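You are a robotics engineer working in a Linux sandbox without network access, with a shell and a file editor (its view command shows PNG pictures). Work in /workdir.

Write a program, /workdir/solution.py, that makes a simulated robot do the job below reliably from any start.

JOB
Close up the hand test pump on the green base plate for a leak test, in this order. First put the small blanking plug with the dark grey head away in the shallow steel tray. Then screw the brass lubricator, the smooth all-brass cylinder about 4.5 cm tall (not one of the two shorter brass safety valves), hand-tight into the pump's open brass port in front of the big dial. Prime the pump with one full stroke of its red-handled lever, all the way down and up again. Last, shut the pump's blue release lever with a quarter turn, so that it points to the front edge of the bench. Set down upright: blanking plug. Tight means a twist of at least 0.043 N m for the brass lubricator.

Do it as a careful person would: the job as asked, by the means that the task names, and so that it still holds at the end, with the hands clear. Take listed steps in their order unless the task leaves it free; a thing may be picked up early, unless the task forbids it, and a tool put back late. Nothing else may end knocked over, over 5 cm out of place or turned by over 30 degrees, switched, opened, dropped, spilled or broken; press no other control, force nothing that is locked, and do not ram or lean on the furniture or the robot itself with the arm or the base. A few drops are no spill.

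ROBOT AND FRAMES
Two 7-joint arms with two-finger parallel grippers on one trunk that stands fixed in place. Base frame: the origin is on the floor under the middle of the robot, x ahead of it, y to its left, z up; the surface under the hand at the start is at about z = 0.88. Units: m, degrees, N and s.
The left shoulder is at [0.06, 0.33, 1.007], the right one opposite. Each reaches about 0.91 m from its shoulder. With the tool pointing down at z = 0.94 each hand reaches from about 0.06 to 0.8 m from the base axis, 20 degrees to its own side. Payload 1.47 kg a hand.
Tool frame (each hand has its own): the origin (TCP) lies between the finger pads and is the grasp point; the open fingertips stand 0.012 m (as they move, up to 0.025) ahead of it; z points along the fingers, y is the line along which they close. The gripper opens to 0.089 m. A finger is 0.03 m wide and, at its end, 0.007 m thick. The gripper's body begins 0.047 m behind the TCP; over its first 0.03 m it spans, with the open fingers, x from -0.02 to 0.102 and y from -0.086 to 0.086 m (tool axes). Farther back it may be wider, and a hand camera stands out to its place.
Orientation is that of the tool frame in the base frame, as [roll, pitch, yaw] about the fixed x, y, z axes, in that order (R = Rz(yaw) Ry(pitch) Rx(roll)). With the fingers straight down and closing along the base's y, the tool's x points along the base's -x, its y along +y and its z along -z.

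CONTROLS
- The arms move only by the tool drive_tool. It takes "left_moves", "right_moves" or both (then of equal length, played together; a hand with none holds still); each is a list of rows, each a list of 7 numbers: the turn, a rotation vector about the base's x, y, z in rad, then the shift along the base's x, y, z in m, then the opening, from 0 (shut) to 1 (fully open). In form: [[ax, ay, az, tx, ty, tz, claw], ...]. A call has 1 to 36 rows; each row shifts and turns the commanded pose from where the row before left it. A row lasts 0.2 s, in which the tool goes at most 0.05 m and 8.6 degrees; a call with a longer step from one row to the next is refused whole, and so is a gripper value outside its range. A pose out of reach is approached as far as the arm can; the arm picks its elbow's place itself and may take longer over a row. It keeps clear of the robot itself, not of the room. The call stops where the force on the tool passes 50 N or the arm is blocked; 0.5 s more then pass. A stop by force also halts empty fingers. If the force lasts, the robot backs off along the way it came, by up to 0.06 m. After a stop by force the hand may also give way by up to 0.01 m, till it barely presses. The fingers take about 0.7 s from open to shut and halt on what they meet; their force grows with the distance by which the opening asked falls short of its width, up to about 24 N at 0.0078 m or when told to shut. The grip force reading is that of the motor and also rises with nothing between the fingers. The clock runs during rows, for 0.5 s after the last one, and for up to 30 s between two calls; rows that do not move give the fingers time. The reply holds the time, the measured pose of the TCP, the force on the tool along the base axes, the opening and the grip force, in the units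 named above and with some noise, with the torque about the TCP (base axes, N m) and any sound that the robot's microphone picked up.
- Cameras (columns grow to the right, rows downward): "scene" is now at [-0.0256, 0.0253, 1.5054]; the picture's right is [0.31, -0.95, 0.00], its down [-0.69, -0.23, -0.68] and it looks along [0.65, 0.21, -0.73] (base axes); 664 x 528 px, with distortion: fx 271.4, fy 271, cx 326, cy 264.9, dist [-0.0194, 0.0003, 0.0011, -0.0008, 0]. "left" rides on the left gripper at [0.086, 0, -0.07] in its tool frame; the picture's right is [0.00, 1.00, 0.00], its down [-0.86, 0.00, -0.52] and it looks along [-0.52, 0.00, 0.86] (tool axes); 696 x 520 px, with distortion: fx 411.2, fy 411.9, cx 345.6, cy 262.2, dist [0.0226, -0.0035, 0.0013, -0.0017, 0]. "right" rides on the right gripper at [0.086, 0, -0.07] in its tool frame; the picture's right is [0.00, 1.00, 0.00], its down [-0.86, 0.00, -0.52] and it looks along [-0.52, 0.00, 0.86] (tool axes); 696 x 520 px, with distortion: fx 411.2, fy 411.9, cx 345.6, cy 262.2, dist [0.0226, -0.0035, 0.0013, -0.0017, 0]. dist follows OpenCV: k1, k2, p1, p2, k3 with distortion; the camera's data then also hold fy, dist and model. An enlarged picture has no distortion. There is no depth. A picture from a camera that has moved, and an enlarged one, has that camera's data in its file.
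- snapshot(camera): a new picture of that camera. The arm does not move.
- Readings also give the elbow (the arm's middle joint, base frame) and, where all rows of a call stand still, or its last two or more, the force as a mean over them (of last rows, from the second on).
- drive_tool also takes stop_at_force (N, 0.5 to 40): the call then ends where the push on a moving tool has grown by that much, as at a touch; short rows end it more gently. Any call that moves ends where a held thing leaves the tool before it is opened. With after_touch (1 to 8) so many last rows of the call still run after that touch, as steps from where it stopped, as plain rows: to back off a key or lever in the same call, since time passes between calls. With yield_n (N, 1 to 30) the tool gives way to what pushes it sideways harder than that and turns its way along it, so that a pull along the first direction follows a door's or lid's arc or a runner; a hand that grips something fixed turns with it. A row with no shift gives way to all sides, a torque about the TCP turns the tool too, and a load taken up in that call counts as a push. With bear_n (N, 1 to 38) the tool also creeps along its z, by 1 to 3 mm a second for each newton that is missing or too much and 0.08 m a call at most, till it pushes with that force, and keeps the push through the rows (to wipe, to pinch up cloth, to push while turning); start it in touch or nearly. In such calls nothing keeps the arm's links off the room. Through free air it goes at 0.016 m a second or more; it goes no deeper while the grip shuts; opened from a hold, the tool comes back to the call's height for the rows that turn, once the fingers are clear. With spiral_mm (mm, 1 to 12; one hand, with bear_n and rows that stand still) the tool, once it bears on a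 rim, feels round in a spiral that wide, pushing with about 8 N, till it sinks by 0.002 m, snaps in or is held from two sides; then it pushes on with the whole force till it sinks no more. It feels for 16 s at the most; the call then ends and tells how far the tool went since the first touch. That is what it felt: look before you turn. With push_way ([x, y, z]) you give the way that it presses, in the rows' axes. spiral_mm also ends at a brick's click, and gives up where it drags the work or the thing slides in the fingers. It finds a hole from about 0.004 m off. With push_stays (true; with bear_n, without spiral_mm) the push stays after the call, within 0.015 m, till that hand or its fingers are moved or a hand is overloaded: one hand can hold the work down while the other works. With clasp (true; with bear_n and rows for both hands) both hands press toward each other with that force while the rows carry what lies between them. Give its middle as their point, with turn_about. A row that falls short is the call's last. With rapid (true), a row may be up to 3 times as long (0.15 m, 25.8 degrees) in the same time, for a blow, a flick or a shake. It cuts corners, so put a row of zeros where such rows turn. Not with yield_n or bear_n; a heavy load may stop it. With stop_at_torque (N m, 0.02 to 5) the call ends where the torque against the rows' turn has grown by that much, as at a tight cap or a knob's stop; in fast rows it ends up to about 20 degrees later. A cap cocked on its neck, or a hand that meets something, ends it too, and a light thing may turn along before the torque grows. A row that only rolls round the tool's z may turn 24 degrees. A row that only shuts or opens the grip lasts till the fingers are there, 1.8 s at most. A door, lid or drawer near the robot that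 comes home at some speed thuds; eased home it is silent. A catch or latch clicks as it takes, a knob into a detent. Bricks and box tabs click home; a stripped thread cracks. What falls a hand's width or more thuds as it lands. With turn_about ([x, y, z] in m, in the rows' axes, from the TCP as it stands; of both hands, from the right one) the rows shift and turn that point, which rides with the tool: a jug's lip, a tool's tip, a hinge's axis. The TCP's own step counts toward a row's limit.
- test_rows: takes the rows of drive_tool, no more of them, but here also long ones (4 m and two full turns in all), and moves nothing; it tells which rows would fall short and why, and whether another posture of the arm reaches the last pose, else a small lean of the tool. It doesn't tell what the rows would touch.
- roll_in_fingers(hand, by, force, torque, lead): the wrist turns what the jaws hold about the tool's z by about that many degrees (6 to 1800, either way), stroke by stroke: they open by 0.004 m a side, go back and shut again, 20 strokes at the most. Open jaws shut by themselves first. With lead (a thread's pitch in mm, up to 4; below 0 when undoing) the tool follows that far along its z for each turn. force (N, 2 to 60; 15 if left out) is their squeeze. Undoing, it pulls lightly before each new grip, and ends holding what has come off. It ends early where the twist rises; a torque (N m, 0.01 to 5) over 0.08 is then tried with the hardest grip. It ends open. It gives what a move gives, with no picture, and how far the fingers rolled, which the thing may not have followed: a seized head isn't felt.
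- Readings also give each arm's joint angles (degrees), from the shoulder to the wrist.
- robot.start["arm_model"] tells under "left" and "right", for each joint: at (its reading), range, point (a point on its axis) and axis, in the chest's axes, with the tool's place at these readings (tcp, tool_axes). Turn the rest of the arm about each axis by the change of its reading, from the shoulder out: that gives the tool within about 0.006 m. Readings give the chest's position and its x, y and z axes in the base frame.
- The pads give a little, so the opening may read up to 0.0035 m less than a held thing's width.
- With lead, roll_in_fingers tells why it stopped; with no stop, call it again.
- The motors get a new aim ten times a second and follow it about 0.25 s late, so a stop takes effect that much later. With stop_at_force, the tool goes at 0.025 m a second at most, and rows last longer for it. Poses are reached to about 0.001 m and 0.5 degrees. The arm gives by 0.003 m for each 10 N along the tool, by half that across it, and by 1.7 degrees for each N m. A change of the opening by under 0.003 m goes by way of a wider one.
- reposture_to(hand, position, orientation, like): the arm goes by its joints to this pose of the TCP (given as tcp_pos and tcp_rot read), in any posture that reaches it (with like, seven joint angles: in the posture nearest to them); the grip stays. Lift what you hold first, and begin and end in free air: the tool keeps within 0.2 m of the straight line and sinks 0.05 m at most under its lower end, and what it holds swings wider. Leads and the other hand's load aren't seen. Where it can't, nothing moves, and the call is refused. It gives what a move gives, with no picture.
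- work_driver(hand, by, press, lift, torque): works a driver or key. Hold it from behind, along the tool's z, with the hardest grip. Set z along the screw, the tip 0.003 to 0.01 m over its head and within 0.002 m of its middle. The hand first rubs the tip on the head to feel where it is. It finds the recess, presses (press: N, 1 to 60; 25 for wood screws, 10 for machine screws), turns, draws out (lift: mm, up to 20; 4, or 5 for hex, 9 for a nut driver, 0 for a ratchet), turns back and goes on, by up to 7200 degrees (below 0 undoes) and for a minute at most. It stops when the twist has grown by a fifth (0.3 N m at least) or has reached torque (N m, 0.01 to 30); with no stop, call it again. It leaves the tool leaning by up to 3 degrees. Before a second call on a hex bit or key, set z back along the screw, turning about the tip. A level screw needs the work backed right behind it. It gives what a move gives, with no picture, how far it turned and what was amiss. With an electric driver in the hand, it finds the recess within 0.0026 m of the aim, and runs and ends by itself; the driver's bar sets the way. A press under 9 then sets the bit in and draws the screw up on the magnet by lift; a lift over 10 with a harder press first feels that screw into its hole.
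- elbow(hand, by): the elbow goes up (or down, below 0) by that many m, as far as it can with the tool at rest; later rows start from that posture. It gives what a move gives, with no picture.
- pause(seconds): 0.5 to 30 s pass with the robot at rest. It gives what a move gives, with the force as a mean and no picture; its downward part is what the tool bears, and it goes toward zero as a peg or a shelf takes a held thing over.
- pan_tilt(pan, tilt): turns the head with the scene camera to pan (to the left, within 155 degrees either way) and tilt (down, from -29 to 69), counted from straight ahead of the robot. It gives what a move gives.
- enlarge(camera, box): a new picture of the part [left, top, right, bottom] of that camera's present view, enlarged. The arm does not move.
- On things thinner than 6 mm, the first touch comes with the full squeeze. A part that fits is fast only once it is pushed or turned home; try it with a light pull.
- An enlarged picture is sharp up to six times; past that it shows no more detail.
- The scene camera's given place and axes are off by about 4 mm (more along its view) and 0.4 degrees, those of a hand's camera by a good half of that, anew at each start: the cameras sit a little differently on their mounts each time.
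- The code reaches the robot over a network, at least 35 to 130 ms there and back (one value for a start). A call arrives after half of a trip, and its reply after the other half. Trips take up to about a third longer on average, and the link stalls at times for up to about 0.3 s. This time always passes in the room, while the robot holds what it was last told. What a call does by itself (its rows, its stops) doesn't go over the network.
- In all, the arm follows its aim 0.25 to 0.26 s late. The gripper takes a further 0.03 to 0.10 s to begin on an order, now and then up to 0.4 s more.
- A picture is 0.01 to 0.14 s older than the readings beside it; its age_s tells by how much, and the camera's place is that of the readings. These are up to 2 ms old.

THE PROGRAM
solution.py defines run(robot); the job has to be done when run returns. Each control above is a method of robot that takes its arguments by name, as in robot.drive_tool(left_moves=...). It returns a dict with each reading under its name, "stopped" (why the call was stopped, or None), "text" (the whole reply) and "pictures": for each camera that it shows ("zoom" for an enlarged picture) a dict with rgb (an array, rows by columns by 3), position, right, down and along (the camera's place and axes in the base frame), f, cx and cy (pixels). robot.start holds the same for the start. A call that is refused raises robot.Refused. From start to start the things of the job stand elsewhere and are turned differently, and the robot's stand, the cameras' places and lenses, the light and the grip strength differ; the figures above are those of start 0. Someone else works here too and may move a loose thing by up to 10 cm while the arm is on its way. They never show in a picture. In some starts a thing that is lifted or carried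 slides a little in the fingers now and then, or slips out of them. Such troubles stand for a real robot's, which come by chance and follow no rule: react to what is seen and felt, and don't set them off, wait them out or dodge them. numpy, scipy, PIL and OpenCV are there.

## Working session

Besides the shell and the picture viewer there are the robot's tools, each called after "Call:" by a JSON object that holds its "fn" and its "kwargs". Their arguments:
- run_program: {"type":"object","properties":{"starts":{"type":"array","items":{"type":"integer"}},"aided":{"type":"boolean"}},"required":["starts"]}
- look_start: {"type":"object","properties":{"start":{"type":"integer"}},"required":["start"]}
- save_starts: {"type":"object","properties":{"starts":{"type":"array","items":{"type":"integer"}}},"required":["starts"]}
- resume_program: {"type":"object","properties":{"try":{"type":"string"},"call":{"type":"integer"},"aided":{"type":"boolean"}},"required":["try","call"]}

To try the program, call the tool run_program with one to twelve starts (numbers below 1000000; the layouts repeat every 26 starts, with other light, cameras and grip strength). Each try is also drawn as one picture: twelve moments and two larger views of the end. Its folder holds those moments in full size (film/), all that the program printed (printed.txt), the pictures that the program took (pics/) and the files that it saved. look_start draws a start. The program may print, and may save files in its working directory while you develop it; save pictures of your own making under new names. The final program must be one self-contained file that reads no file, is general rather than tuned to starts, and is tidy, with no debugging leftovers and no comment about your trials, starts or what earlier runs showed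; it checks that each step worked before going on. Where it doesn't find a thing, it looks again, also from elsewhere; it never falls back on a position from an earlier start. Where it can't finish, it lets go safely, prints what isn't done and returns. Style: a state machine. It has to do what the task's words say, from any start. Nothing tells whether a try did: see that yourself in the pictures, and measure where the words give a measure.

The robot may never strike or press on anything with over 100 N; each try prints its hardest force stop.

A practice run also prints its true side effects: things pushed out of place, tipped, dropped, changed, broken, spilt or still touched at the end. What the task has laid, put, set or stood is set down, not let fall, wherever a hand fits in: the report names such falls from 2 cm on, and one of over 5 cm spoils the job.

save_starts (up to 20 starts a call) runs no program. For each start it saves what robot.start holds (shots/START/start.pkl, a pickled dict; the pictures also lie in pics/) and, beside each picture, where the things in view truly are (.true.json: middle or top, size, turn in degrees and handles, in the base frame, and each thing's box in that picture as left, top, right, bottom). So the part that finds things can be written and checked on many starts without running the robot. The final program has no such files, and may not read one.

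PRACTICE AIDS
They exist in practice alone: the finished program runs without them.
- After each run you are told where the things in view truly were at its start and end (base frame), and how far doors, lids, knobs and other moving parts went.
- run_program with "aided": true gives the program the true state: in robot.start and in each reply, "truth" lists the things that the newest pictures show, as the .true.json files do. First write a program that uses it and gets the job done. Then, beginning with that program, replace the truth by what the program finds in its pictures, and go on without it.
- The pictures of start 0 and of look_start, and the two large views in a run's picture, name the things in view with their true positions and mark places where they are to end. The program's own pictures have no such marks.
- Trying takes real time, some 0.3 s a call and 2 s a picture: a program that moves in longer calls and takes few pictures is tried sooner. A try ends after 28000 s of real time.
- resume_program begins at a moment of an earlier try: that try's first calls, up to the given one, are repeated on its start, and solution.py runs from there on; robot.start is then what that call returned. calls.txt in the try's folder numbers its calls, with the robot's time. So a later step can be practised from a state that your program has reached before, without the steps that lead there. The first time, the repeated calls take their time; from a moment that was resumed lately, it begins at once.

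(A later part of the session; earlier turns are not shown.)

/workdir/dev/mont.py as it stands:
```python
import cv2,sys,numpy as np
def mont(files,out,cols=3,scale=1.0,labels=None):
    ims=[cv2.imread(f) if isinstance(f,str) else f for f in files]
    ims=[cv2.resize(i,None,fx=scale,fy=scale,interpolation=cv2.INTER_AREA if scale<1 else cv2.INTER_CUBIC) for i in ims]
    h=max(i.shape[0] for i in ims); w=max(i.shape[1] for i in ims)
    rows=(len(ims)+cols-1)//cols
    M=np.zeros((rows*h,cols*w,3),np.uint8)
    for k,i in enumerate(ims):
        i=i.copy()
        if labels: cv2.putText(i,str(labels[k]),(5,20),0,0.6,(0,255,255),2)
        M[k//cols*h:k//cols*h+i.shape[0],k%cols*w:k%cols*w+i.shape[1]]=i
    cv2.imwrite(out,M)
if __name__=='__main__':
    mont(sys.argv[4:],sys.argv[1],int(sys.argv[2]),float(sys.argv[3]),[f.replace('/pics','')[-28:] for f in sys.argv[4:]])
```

Call:
{"fn": "run_program", "kwargs": {"starts": [96,97,98,99,100,101,102,103]}}

```text
start 96: the program ran to its end; ended at 341 s after 190 calls; force stops 0; side effects: none; picture: runs/028_start96/film.png
truly, at the start (base frame, m): blanking plug middle [0.221, 0.29, 0.895], turned -113.0 degrees; steel parts tray top [0.527, 0.263, 0.883], turned -113.0 degrees; test port middle [0.595, 0.065, 0.898], turned -90.0 degrees; pump lever middle [0.584, -0.03, 1.033], turned to -0.0 degrees (shut 0.0, open 30.0); release lever middle [0.585, -0.131, 0.929], turned to 90.0 degrees (shut 0.0, open 90.0); rubber stamp middle [0.37, -0.104, 0.919], turned -80.0 degrees; pen middle [0.3, 0.016, 0.885], turned -85.0 degrees; index card middle [0.385, 0.031, 0.88], turned -87.0 degrees; brass lubricator middle [0.4, 0.146, 0.902], turned -90.0 degrees; polishing mop middle [0.48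, -0.39, 0.985], turned to 0.0 degrees (shut 0.0, open 360.0)
truly, at the end (base frame, m): blanking plug middle [0.527, 0.262, 0.899], turned -107.0 degrees; steel parts tray top [0.527, 0.263, 0.883], turned -113.0 degrees; test port middle [0.595, 0.065, 0.898], turned -90.0 degrees; pump lever middle [0.584, -0.03, 1.033], turned to -0.0 degrees (shut 0.0, open 30.0); release lever middle [0.559, -0.105, 0.929], turned to -0.0 degrees (shut 0.0, open 90.0); polishing mop middle [0.48, -0.39, 0.985], turned to 0.0 degrees (shut 0.0, open 360.0); polisher switch middle [0.412, -0.383, 0.908], turned to 0.0 degrees (shut 0.0, open 50.0); ink pad middle [0.29, -0.425, 0.888], turned -90.0 degrees; rubber stamp middle [0.37, -0.104, 0.919], turned -80.0 degrees; union nut on the gauge pipe middle [0.484, 0.544, 0.886], turned -89.0 degrees; pressure gauge middle [0.552, 0.533, 0.89], turned -89.0 degrees
truly, parts that move: pump lever turns from 0 (shut) to 30 (open) degrees: -0 at the start, -0 to 29.8 on the way, -0 at the end; release lever turns from 0 (shut) to 90 (open) degrees: 90 at the start, -0 to 90 on the way, -0 at the end; polishing mop turns from 0 (shut) to 360 (open) degrees: 0 at the start, 0 to 0 on the way, 0 at the end; polisher switch turns from 0 (shut) to 50 (open) degrees: 0 at the start, 0 to 0 on the way, 0 at the end; valve lever turns from 0 (shut) to 60 (open) degrees: -0 at the start, -0 to -0 on the way, -0 at the end; gauge needle turns from 0 (shut) to 272 (open) degrees: -0 at the start, -0 to -0 on the way, -0 at the end; pump ram slides from -1 (shut) to 20 (open) mm: 0 at the start, 0 to 0 on the way, 0 at the end; blowdown spindle turns from 0 (shut) to 720 (open) degrees: 0 at the start, 0 to 0 on the way, 0 at the end
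Done: blanking plug stood in the tray.
Done: lubricator screwed in hand-tight.
Done: pump primed with one full stroke.
Done: release lever shut.
Done: blanking plug seen in the tray at the end.

start 97: the program ran to its end; ended at 350 s after 183 calls; force stops 0; side effects: none; picture: runs/028_start97/film.png
truly, at the start (base frame, m): blanking plug middle [0.265, 0.168, 0.895], turned 58.0 degrees; steel parts tray top [0.643, 0.14, 0.883], turned -37.0 degrees; test port middle [0.595, -0.035, 0.898], turned -90.0 degrees; pump lever middle [0.584, -0.13, 1.033], turned to -0.0 degrees (shut 0.0, open 30.0); release lever middle [0.585, -0.231, 0.929], turned to 90.0 degrees (shut 0.0, open 90.0); rubber stamp middle [0.433, -0.25, 0.919], turned -80.0 degrees; pen middle [0.363, -0.13, 0.885], turned -85.0 degrees; brass lubricator middle [0.463, 0.0, 0.902], turned -90.0 degrees; index card middle [0.448, -0.115, 0.88], turned -87.0 degrees; polishing mop middle [0.48, -0.49, 0.985], turned to 0.0 degrees (shut 0.0, open 360.0)
truly, at the end (base frame, m): blanking plug middle [0.644, 0.14, 0.899], turned 77.0 degrees; steel parts tray top [0.643, 0.14, 0.883], turned -37.0 degrees; test port middle [0.595, -0.035, 0.898], turned -90.0 degrees; pump lever middle [0.584, -0.13, 1.033], turned to -0.0 degrees (shut 0.0, open 30.0); release lever middle [0.559, -0.205, 0.929], turned to -0.0 degrees (shut 0.0, open 90.0); polishing mop middle [0.48, -0.49, 0.985], turned to 0.0 degrees (shut 0.0, open 360.0); rubber stamp middle [0.433, -0.25, 0.919], turned -80.0 degrees; polisher switch middle [0.412, -0.483, 0.908], turned to 0.0 degrees (shut 0.0, open 50.0); ink pad middle [0.29, -0.525, 0.888], turned -90.0 degrees; pen middle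 [0.363, -0.13, 0.885], turned -85.0 degrees; pressure gauge middle [0.552, 0.433, 0.89], turned -89.0 degrees; thick copper pipe middle [0.544, 0.455, 0.887], turned -90.0 degrees
truly, parts that move: pump lever turns from 0 (shut) to 30 (open) degrees: -0 at the start, -0 to 29.8 on the way, -0 at the end; release lever turns from 0 (shut) to 90 (open) degrees: 90 at the start, -0 to 90 on the way, -0 at the end; polishing mop turns from 0 (shut) to 360 (open) degrees: 0 at the start, 0 to 0 on the way, 0 at the end; polisher switch turns from 0 (shut) to 50 (open) degrees: 0 at the start, 0 to 0 on the way, 0 at the end; valve lever turns from 0 (shut) to 60 (open) degrees: -0 at the start, -0 to -0 on the way, -0 at the end; gauge needle turns from 0 (shut) to 272 (open) degrees: -0 at the start, -0 to 0.8 on the way, 0.1 at the end; pump ram slides from -1 (shut) to 20 (open) mm: 0 at the start, 0 to 18.2 on the way, 0 at the end; blowdown spindle turns from 0 (shut) to 720 (open) degrees: 0 at the start, 0 to 0 on the way, 0 at the end
Done: blanking plug stood in the tray.
Done: lubricator screwed in hand-tight.
Done: pump primed with one full stroke.
Done: release lever shut.
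Done: blanking plug seen in the tray at the end.

start 98: the program ran to its end; ended at 333 s after 179 calls; force stops 0; side effects: none; picture: runs/028_start98/film.png
truly, at the start (base frame, m): blanking plug middle [0.266, 0.467, 0.895], turned -62.0 degrees; steel parts tray top [0.566, 0.257, 0.883], turned -125.0 degrees; test port middle [0.545, 0.015, 0.898], turned -90.0 degrees; pump lever middle [0.534, -0.08, 1.033], turned to -0.0 degrees (shut 0.0, open 30.0); release lever middle [0.535, -0.181, 0.929], turned to 90.0 degrees (shut 0.0, open 90.0); rubber stamp middle [0.32, -0.153, 0.919], turned -80.0 degrees; brass lubricator middle [0.35, 0.097, 0.902], turned -90.0 degrees; polishing mop middle [0.43, -0.44, 0.985], turned to 0.0 degrees (shut 0.0, open 360.0); index card middle [0.335, -0.018, 0.88], turned -87.0 degrees; pen middle [0.25, -0.033, 0.885], turned -85.0 degrees; pump ram middle [0.645, -0.08, 0.96], slid to 0.0 (shut -0.001, open 0.02); polisher switch middle [0.362, -0.433, 0.908], turned to 0.0 degrees (shut 0.0, open 50.0); gauge needle middle [0.64, 0.023, 0.984], turned to -0.0 degrees (shut 0.0, open 272.0)
truly, at the end (base frame, m): blanking plug middle [0.568, 0.257, 0.899], turned -103.0 degrees; steel parts tray top [0.566, 0.257, 0.883], turned -125.0 degrees; test port middle [0.545, 0.015, 0.898], turned -90.0 degrees; pump lever middle [0.534, -0.08, 1.033], turned to -0.0 degrees (shut 0.0, open 30.0); release lever middle [0.509, -0.155, 0.929], turned to -0.0 degrees (shut 0.0, open 90.0); polishing mop middle [0.43, -0.44, 0.985], turned to 0.0 degrees (shut 0.0, open 360.0); polisher switch middle [0.362, -0.433, 0.908], turned to 0.0 degrees (shut 0.0, open 50.0); rubber stamp middle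 [0.32, -0.153, 0.919], turned -80.0 degrees; ink pad middle [0.24, -0.475, 0.888], turned -90.0 degrees; union nut on the bent pipe middle [0.475, 0.436, 0.885], turned -90.0 degrees; pressure gauge middle [0.502, 0.483, 0.89], turned -89.0 degrees; thick copper pipe middle [0.494, 0.505, 0.887], turned -90.0 degrees; bent copper pipe middle [0.51, 0.417, 0.887], turned -90.0 degrees; thin copper pipe middle [0.52, 0.499, 0.882], turned -90.0 degrees
truly, parts that move: pump lever turns from 0 (shut) to 30 (open) degrees: -0 at the start, -0 to 29.8 on the way, -0 at the end; release lever turns from 0 (shut) to 90 (open) degrees: 90 at the start, -0 to 90 on the way, -0 at the end; polishing mop turns from 0 (shut) to 360 (open) degrees: 0 at the start, 0 to 0 on the way, 0 at the end; pump ram slides from -1 (shut) to 20 (open) mm: 0 at the start, 0 to 18.2 on the way, 0 at the end; polisher switch turns from 0 (shut) to 50 (open) degrees: 0 at the start, 0 to 0 on the way, 0 at the end; gauge needle turns from 0 (shut) to 272 (open) degrees: -0 at the start, -0 to -0 on the way, -0 at the end; valve lever turns from 0 (shut) to 60 (open) degrees: -0 at the start, -0 to -0 on the way, -0 at the end; blowdown spindle turns from 0 (shut) to 720 (open) degrees: 0 at the start, 0 to 0 on the way, 0 at the end
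Done: blanking plug stood in the tray.
Done: lubricator screwed in hand-tight.
Done: pump primed with one full stroke.
Done: release lever shut.
Done: blanking plug seen in the tray at the end.

start 99: the program ran to its end; ended at 343 s after 180 calls; force stops 0; side effects: none; picture: runs/028_start99/film.png
truly, at the start (base frame, m): blanking plug middle [0.314, 0.368, 0.895], turned 91.0 degrees; steel parts tray top [0.643, 0.187, 0.883], turned 117.0 degrees; test port middle [0.545, 0.015, 0.898], turned -90.0 degrees; pump lever middle [0.534, -0.08, 1.033], turned to -0.0 degrees (shut 0.0, open 30.0); release lever middle [0.535, -0.181, 0.929], turned to 90.0 degrees (shut 0.0, open 90.0); rubber stamp middle [0.356, -0.2, 0.919], turned -80.0 degrees; brass lubricator middle [0.386, 0.05, 0.902], turned -90.0 degrees; pen middle [0.286, -0.08, 0.885], turned -85.0 degrees; index card middle [0.371, -0.065, 0.88], turned -87.0 degrees; gauge needle middle [0.64, 0.023, 0.984], turned to -0.0 degrees (shut 0.0, open 272.0); polishing mop middle [0.43, -0.44, 0.985], turned to 0.0 degrees (shut 0.0, open 360.0)
truly, at the end (base frame, m): blanking plug middle [0.645, 0.185, 0.899], turned 69.0 degrees; steel parts tray top [0.643, 0.187, 0.883], turned 117.0 degrees; test port middle [0.545, 0.015, 0.898], turned -90.0 degrees; pump lever middle [0.534, -0.08, 1.033], turned to -0.0 degrees (shut 0.0, open 30.0); release lever middle [0.509, -0.155, 0.929], turned to -0.0 degrees (shut 0.0, open 90.0); polishing mop middle [0.43, -0.44, 0.985], turned to 0.0 degrees (shut 0.0, open 360.0); polisher switch middle [0.362, -0.433, 0.908], turned to 0.0 degrees (shut 0.0, open 50.0); rubber stamp middle [0.356, -0.2, 0.919], turned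 -80.0 degrees; ink pad middle [0.24, -0.475, 0.888], turned -90.0 degrees; pressure gauge middle [0.502, 0.483, 0.89], turned -89.0 degrees; thick copper pipe middle [0.494, 0.505, 0.887], turned -90.0 degrees; bent copper pipe middle [0.51, 0.417, 0.887], turned -90.0 degrees; thin copper pipe middle [0.52, 0.499, 0.882], turned -90.0 degrees; pen middle [0.286, -0.08, 0.885], turned -85.0 degrees
truly, parts that move: pump lever turns from 0 (shut) to 30 (open) degrees: -0 at the start, -0 to 29.8 on the way, -0 at the end; release lever turns from 0 (shut) to 90 (open) degrees: 90 at the start, -0 to 90 on the way, -0 at the end; gauge needle turns from 0 (shut) to 272 (open) degrees: -0 at the start, -0 to 0.7 on the way, -0 at the end; polishing mop turns from 0 (shut) to 360 (open) degrees: 0 at the start, 0 to 0 on the way, 0 at the end; polisher switch turns from 0 (shut) to 50 (open) degrees: 0 at the start, 0 to 0 on the way, 0 at the end; valve adjuster turns from -180 (shut) to 180 (open) degrees: 0 at the start, 0 to 0 on the way, 0 at the end; pump ram slides from -1 (shut) to 20 (open) mm: 0 at the start, 0 to 18.2 on the way, 0 at the end; blowdown spindle turns from 0 (shut) to 720 (open) degrees: 0 at the start, 0 to 0 on the way, 0 at the end
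Done: blanking plug stood in the tray.
Done: lubricator screwed in hand-tight.
Done: pump primed with one full stroke.
Done: release lever shut.
Done: blanking plug seen in the tray at the end.

start 100: the program ran to its end; ended at 488 s after 258 calls; force stops 0; side effects: none; picture: runs/028_start100/film.png
truly, at the start (base frame, m): blanking plug middle [0.393, 0.134, 0.895], turned 41.0 degrees; steel parts tray top [0.562, 0.126, 0.883], turned 78.0 degrees; test port middle [0.595, -0.035, 0.898], turned -90.0 degrees; pump lever middle [0.584, -0.13, 1.033], turned to -0.0 degrees (shut 0.0, open 30.0); release lever middle [0.585, -0.231, 0.929], turned to 90.0 degrees (shut 0.0, open 90.0); brass lubricator middle [0.443, 0.0, 0.902], turned -90.0 degrees; pen middle [0.343, -0.13, 0.885], turned -85.0 degrees; rubber stamp middle [0.413, -0.25, 0.919], turned -80.0 degrees; index card middle [0.428, -0.115, 0.88], turned -87.0 degrees
truly, at the end (base frame, m): blanking plug middle [0.561, 0.127, 0.899], turned -31.0 degrees; steel parts tray top [0.562, 0.126, 0.883], turned 78.0 degrees; test port middle [0.595, -0.035, 0.898], turned -90.0 degrees; pump lever middle [0.584, -0.13, 1.033], turned to -0.0 degrees (shut 0.0, open 30.0); release lever middle [0.559, -0.205, 0.929], turned to -0.0 degrees (shut 0.0, open 90.0); polishing mop middle [0.48, -0.49, 0.985], turned to 0.0 degrees (shut 0.0, open 360.0); rubber stamp middle [0.413, -0.25, 0.919], turned -80.0 degrees; polisher switch middle [0.412, -0.483, 0.908], turned to 0.0 degrees (shut 0.0, open 50.0); ink pad middle [0.29, -0.525, 0.888], turned -90.0 degrees; pen middle [0.343, -0.13, 0.885], turned -85.0 degrees; union nut on the bent pipe middle [0.525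, 0.386, 0.885], turned -90.0 degrees; pressure gauge middle [0.552, 0.433, 0.89], turned -89.0 degrees; thick copper pipe middle [0.544, 0.455, 0.887], turned -90.0 degrees; index card middle [0.428, -0.115, 0.88], turned -87.0 degrees
truly, parts that move: pump lever turns from 0 (shut) to 30 (open) degrees: -0 at the start, -0 to 29.9 on the way, -0 at the end; release lever turns from 0 (shut) to 90 (open) degrees: 90 at the start, -0 to 90 on the way, -0 at the end; polishing mop turns from 0 (shut) to 360 (open) degrees: 0 at the start, 0 to 0 on the way, 0 at the end; polisher switch turns from 0 (shut) to 50 (open) degrees: 0 at the start, 0 to 0 on the way, 0 at the end; gauge needle turns from 0 (shut) to 272 (open) degrees: -0 at the start, -0 to 0.1 on the way, 0.1 at the end; pump ram slides from -1 (shut) to 20 (open) mm: 0 at the start, 0 to 18.3 on the way, 0 at the end; valve lever turns from 0 (shut) to 60 (open) degrees: -0 at the start, -0 to -0 on the way, -0 at the end; valve adjuster turns from -180 (shut) to 180 (open) degrees: -0 at the start, -0 to -0 on the way, -0 at the end
Setback: the blanking plug slipped out of the fingers.
Setback: the blanking plug was not where the fingers expected it.
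Done: blanking plug stood in the tray.
Setback: the lubricator slipped out of the fingers.
Done: lubricator screwed in hand-tight.
Done: pump primed with one full stroke.
Done: release lever shut.
Done: blanking plug seen in the tray at the end.

start 101: the program ran to its end; ended at 348 s after 190 calls; force stops 0; side effects: none; picture: runs/028_start101/film.png
truly, at the start (base frame, m): blanking plug middle [0.35, 0.265, 0.895], turned 171.0 degrees; steel parts tray top [0.654, 0.191, 0.883], turned -101.0 degrees; test port middle [0.595, -0.035, 0.898], turned -90.0 degrees; pump lever middle [0.584, -0.13, 1.033], turned to -0.0 degrees (shut 0.0, open 30.0); release lever middle [0.585, -0.231, 0.929], turned to 90.0 degrees (shut 0.0, open 90.0); rubber stamp middle [0.37, -0.113, 0.919], turned -80.0 degrees; brass lubricator middle [0.4, 0.137, 0.902], turned -90.0 degrees; pen middle [0.3, 0.007, 0.885], turned -85.0 degrees; index card middle [0.385, 0.022, 0.88], turned -87.0 degrees
truly, at the end (base frame, m): blanking plug middle [0.654, 0.191, 0.899], turned 171.0 degrees; steel parts tray top [0.654, 0.191, 0.883], turned -101.0 degrees; test port middle [0.595, -0.035, 0.898], turned -90.0 degrees; pump lever middle [0.584, -0.13, 1.033], turned to -0.0 degrees (shut 0.0, open 30.0); release lever middle [0.559, -0.205, 0.929], turned to -0.0 degrees (shut 0.0, open 90.0); polishing mop middle [0.48, -0.49, 0.985], turned to 0.0 degrees (shut 0.0, open 360.0); polisher switch middle [0.412, -0.483, 0.908], turned to 0.0 degrees (shut 0.0, open 50.0); rubber stamp middle [0.37, -0.113, 0.919], turned -80.0 degrees; ink pad middle [0.29, -0.525, 0.888], turned -90.0 degrees; union nut on the bent pipe middle [0.525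, 0.386, 0.885], turned -90.0 degrees; pressure gauge middle [0.552, 0.433, 0.89], turned -89.0 degrees; thick copper pipe middle [0.544, 0.455, 0.887], turned -90.0 degrees
truly, parts that move: pump lever turns from 0 (shut) to 30 (open) degrees: -0 at the start, -0 to 29.8 on the way, -0 at the end; release lever turns from 0 (shut) to 90 (open) degrees: 90 at the start, -0 to 90 on the way, -0 at the end; polishing mop turns from 0 (shut) to 360 (open) degrees: 0 at the start, 0 to 0 on the way, 0 at the end; polisher switch turns from 0 (shut) to 50 (open) degrees: 0 at the start, 0 to 0 on the way, 0 at the end; valve adjuster turns from -180 (shut) to 180 (open) degrees: 0 at the start, 0 to 0 on the way, 0 at the end; gauge needle turns from 0 (shut) to 272 (open) degrees: -0 at the start, -0 to -0 on the way, -0 at the end; pump ram slides from -1 (shut) to 20 (open) mm: 0 at the start, 0 to 18.2 on the way, 0 at the end; blowdown spindle turns from 0 (shut) to 720 (open) degrees: 0 at the start, 0 to 0 on the way, 0 at the end
Done: blanking plug stood in the tray.
Done: lubricator screwed in hand-tight.
Done: pump primed with one full stroke.
Done: release lever shut.
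Done: blanking plug seen in the tray at the end.

start 102: the program ran to its end; ended at 341 s after 187 calls; force stops 0; side effects: none; picture: runs/028_start102/film.png
truly, at the start (base frame, m): blanking plug middle [0.212, 0.431, 0.895], turned 149.0 degrees; steel parts tray top [0.614, 0.218, 0.883], turned -7.0 degrees; test port middle [0.595, 0.015, 0.898], turned -90.0 degrees; pump lever middle [0.584, -0.08, 1.033], turned to -0.0 degrees (shut 0.0, open 30.0); release lever middle [0.585, -0.181, 0.929], turned to 90.0 degrees (shut 0.0, open 90.0); brass lubricator middle [0.4, 0.201, 0.902], turned -90.0 degrees; rubber stamp middle [0.37, -0.049, 0.919], turned -80.0 degrees; pen middle [0.3, 0.071, 0.885], turned -85.0 degrees; index card middle [0.385, 0.086, 0.88], turned -87.0 degrees
truly, at the end (base frame, m): blanking plug middle [0.614, 0.218, 0.899], turned 104.0 degrees; steel parts tray top [0.614, 0.218, 0.883], turned -7.0 degrees; test port middle [0.595, 0.015, 0.898], turned -90.0 degrees; pump lever middle [0.584, -0.08, 1.033], turned to -0.0 degrees (shut 0.0, open 30.0); release lever middle [0.559, -0.155, 0.929], turned to -0.0 degrees (shut 0.0, open 90.0); polishing mop middle [0.48, -0.44, 0.985], turned to 0.0 degrees (shut 0.0, open 360.0); polisher switch middle [0.412, -0.433, 0.908], turned to 0.0 degrees (shut 0.0, open 50.0); ink pad middle [0.29, -0.475, 0.888], turned -90.0 degrees; union nut on the bent pipe middle [0.525, 0.436, 0.885], turned -90.0 degrees; pressure gauge middle [0.552, 0.483, 0.89], turned -89.0 degrees; thick copper pipe middle [0.544, 0.505, 0.887], turned -90.0 degrees
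truly, parts that move: pump lever turns from 0 (shut) to 30 (open) degrees: -0 at the start, -0 to 29.5 on the way, -0 at the end; release lever turns from 0 (shut) to 90 (open) degrees: 90 at the start, -0 to 90 on the way, -0 at the end; polishing mop turns from 0 (shut) to 360 (open) degrees: 0 at the start, 0 to 0 on the way, 0 at the end; polisher switch turns from 0 (shut) to 50 (open) degrees: 0 at the start, 0 to 0 on the way, 0 at the end; valve lever turns from 0 (shut) to 60 (open) degrees: -0 at the start, -0 to -0 on the way, -0 at the end; gauge needle turns from 0 (shut) to 272 (open) degrees: -0 at the start, -0 to 0.8 on the way, 0 at the end; pump ram slides from -1 (shut) to 20 (open) mm: 0 at the start, 0 to 18 on the way, 0 at the end; blowdown spindle turns from 0 (shut) to 720 (open) degrees: 0 at the start, 0 to 0 on the way, 0 at the end
Done: blanking plug stood in the tray.
Done: lubricator screwed in hand-tight.
Done: pump primed with one full stroke.
Done: release lever shut.
Done: blanking plug seen in the tray at the end.

start 103: the program ran to its end; ended at 328 s after 176 calls; force stops 0; side effects: none; picture: runs/028_start103/film.png
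truly, at the start (base frame, m): blanking plug middle [0.374, 0.446, 0.895], turned 96.0 degrees; steel parts tray top [0.502, 0.211, 0.883], turned 172.0 degrees; test port middle [0.595, 0.015, 0.898], turned -90.0 degrees; pump lever middle [0.584, -0.08, 1.033], turned to -0.0 degrees (shut 0.0, open 30.0); release lever middle [0.585, -0.181, 0.929], turned to 90.0 degrees (shut 0.0, open 90.0); rubber stamp middle [0.37, -0.068, 0.919], turned -80.0 degrees; brass lubricator middle [0.4, 0.182, 0.902], turned -90.0 degrees; pen middle [0.3, 0.052, 0.885], turned -85.0 degrees; index card middle [0.385, 0.067, 0.88], turned -87.0 degrees
truly, at the end (base frame, m): blanking plug middle [0.501, 0.211, 0.899], turned 61.0 degrees; steel parts tray top [0.502, 0.211, 0.883], turned 172.0 degrees; test port middle [0.595, 0.015, 0.898], turned -90.0 degrees; pump lever middle [0.584, -0.08, 1.033], turned to -0.0 degrees (shut 0.0, open 30.0); release lever middle [0.559, -0.155, 0.929], turned to -0.0 degrees (shut 0.0, open 90.0); polishing mop middle [0.48, -0.44, 0.985], turned to 0.0 degrees (shut 0.0, open 360.0); polisher switch middle [0.412, -0.433, 0.908], turned to 0.0 degrees (shut 0.0, open 50.0); ink pad middle [0.29, -0.475, 0.888], turned -90.0 degrees; union nut on the gauge pipe middle [0.484, 0.494, 0.886], turned -89.0 degrees; rubber stamp middle [0.37, -0.068, 0.919], turned -80.0 degrees; pressure gauge middle [0.552, 0.483, 0.89], turned -89.0 degrees; thick copper pipe middle [0.544, 0.505, 0.887], turned -90.0 degrees
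truly, parts that move: pump lever turns from 0 (shut) to 30 (open) degrees: -0 at the start, -0 to 29.9 on the way, -0 at the end; release lever turns from 0 (shut) to 90 (open) degrees: 90 at the start, -0 to 90 on the way, -0 at the end; polishing mop turns from 0 (shut) to 360 (open) degrees: 0 at the start, 0 to 0 on the way, 0 at the end; polisher switch turns from 0 (shut) to 50 (open) degrees: 0 at the start, 0 to 0 on the way, 0 at the end; valve adjuster turns from -180 (shut) to 180 (open) degrees: 0 at the start, 0 to 0 on the way, 0 at the end; gauge needle turns from 0 (shut) to 272 (open) degrees: -0 at the start, -0 to -0 on the way, -0 at the end; pump ram slides from -1 (shut) to 20 (open) mm: 0 at the start, 0 to 18.3 on the way, 0 at the end; valve lever turns from 0 (shut) to 60 (open) degrees: -0 at the start, -0 to -0 on the way, -0 at the end
Done: blanking plug stood in the tray.
Done: lubricator screwed in hand-tight.
Done: pump primed with one full stroke.
Done: release lever shut.
Done: blanking plug seen in the tray at the end.
```

```bash
cd /workdir && L=""; P=""; for s in 52 53 54 55 56 57 58 59 60 61 62 63 64 65 66 67 68 95 96 97 98 99 100 101 102 103; do d=$(ls -d runs/02[578]_start$s); z=($(ls $d/pics/*_zoom.png)); n=${#z[@]}; P="$P ${z[$((n-1))]}"; L="$L ${z[$((n-2))]}"; done; python3 dev/mont.py view/final_plug.png 7 0.3 $P; python3 dev/mont.py view/final_lub.png 7 0.3 $L; md5sum solution.py runs/028_start103/solution.py
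```

```text
6aa22c60f549b2cf1ab40f599c40d495  solution.py
6aa22c60f549b2cf1ab40f599c40d495  runs/028_start103/solution.py
```

View /workdir/view/final_plug.png

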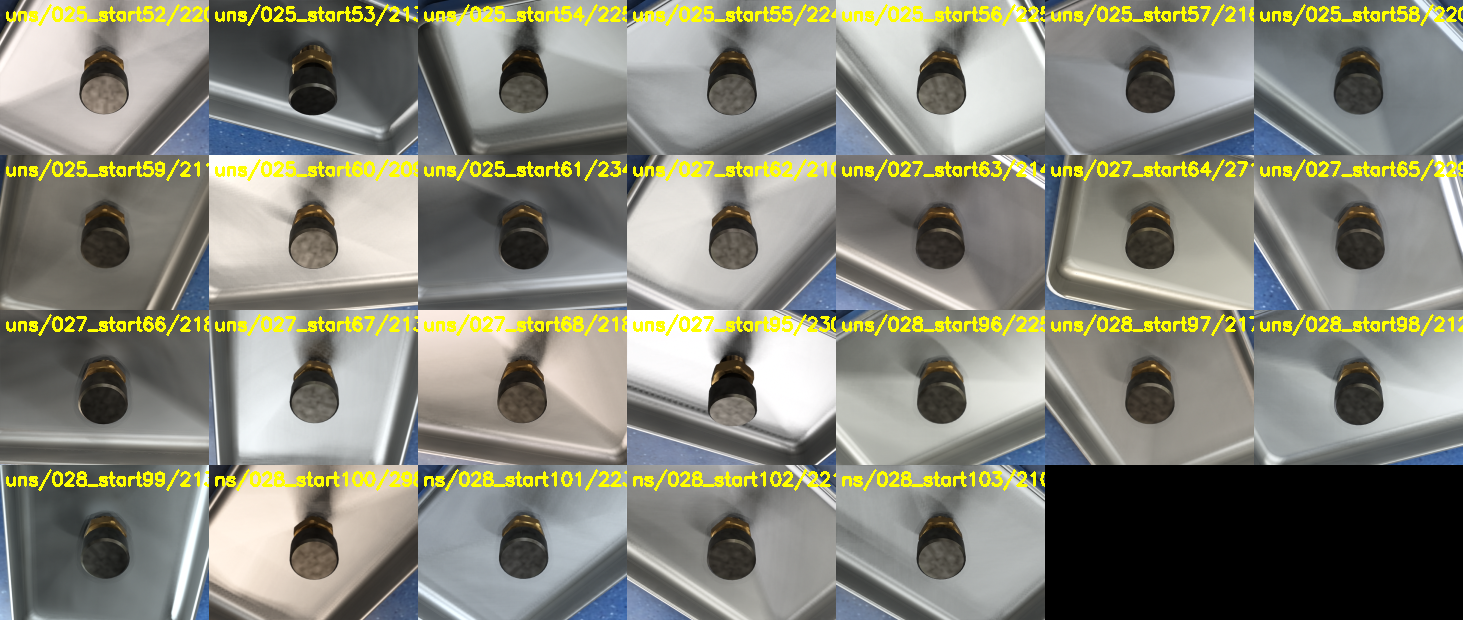

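View /workdir/view/final_lub.png

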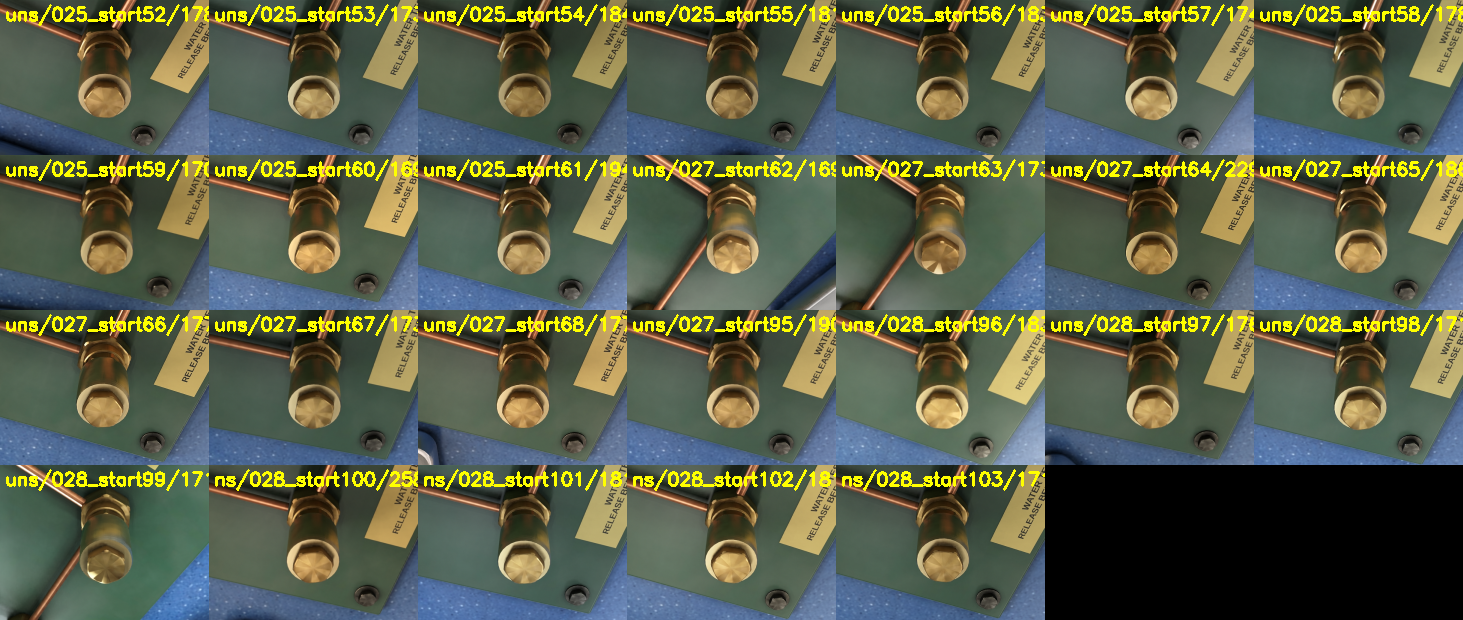

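View /workdir/runs/028_start100/film.png

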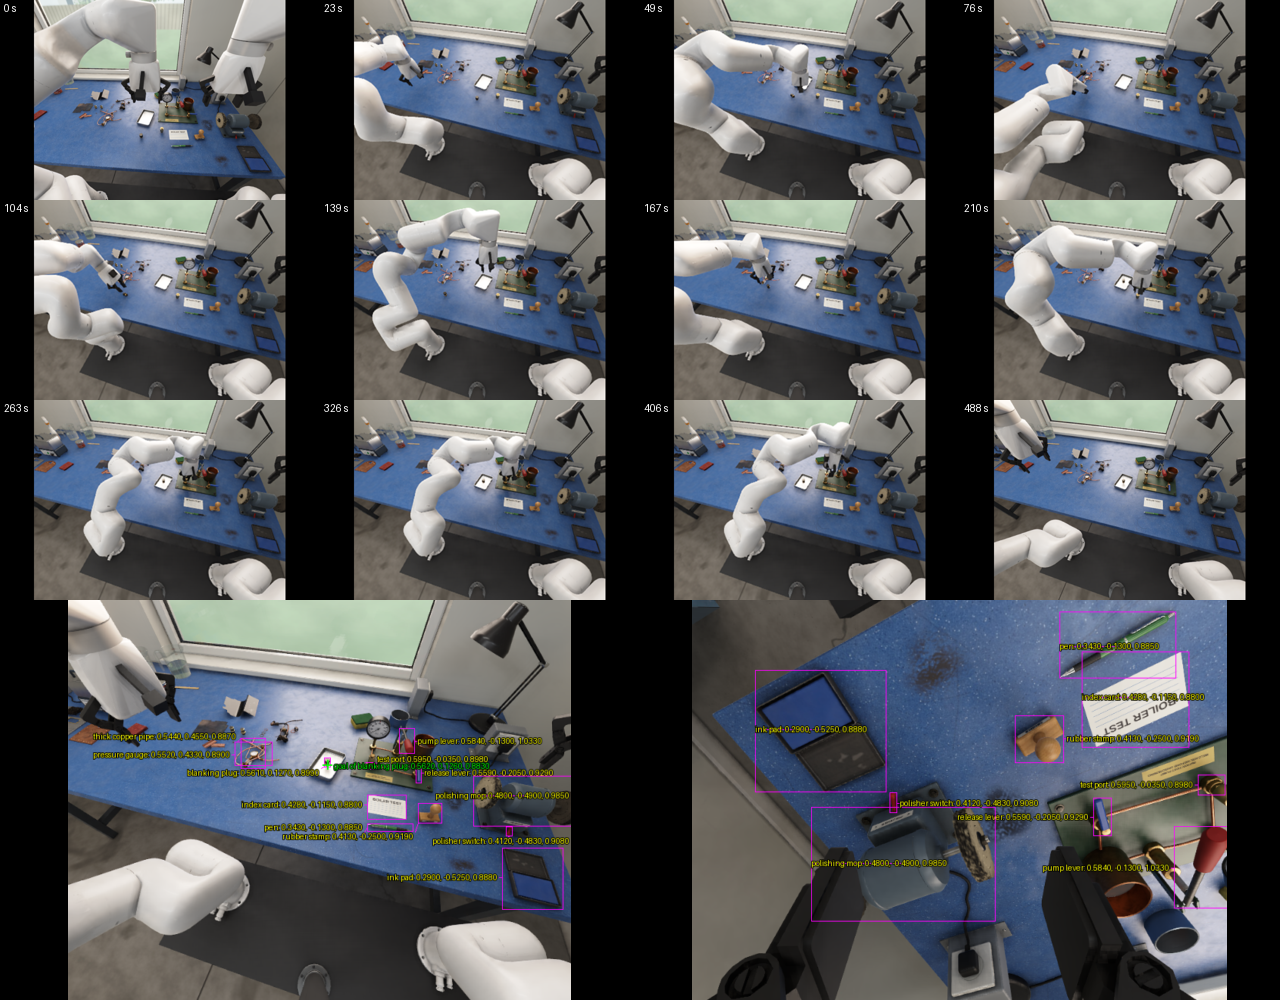

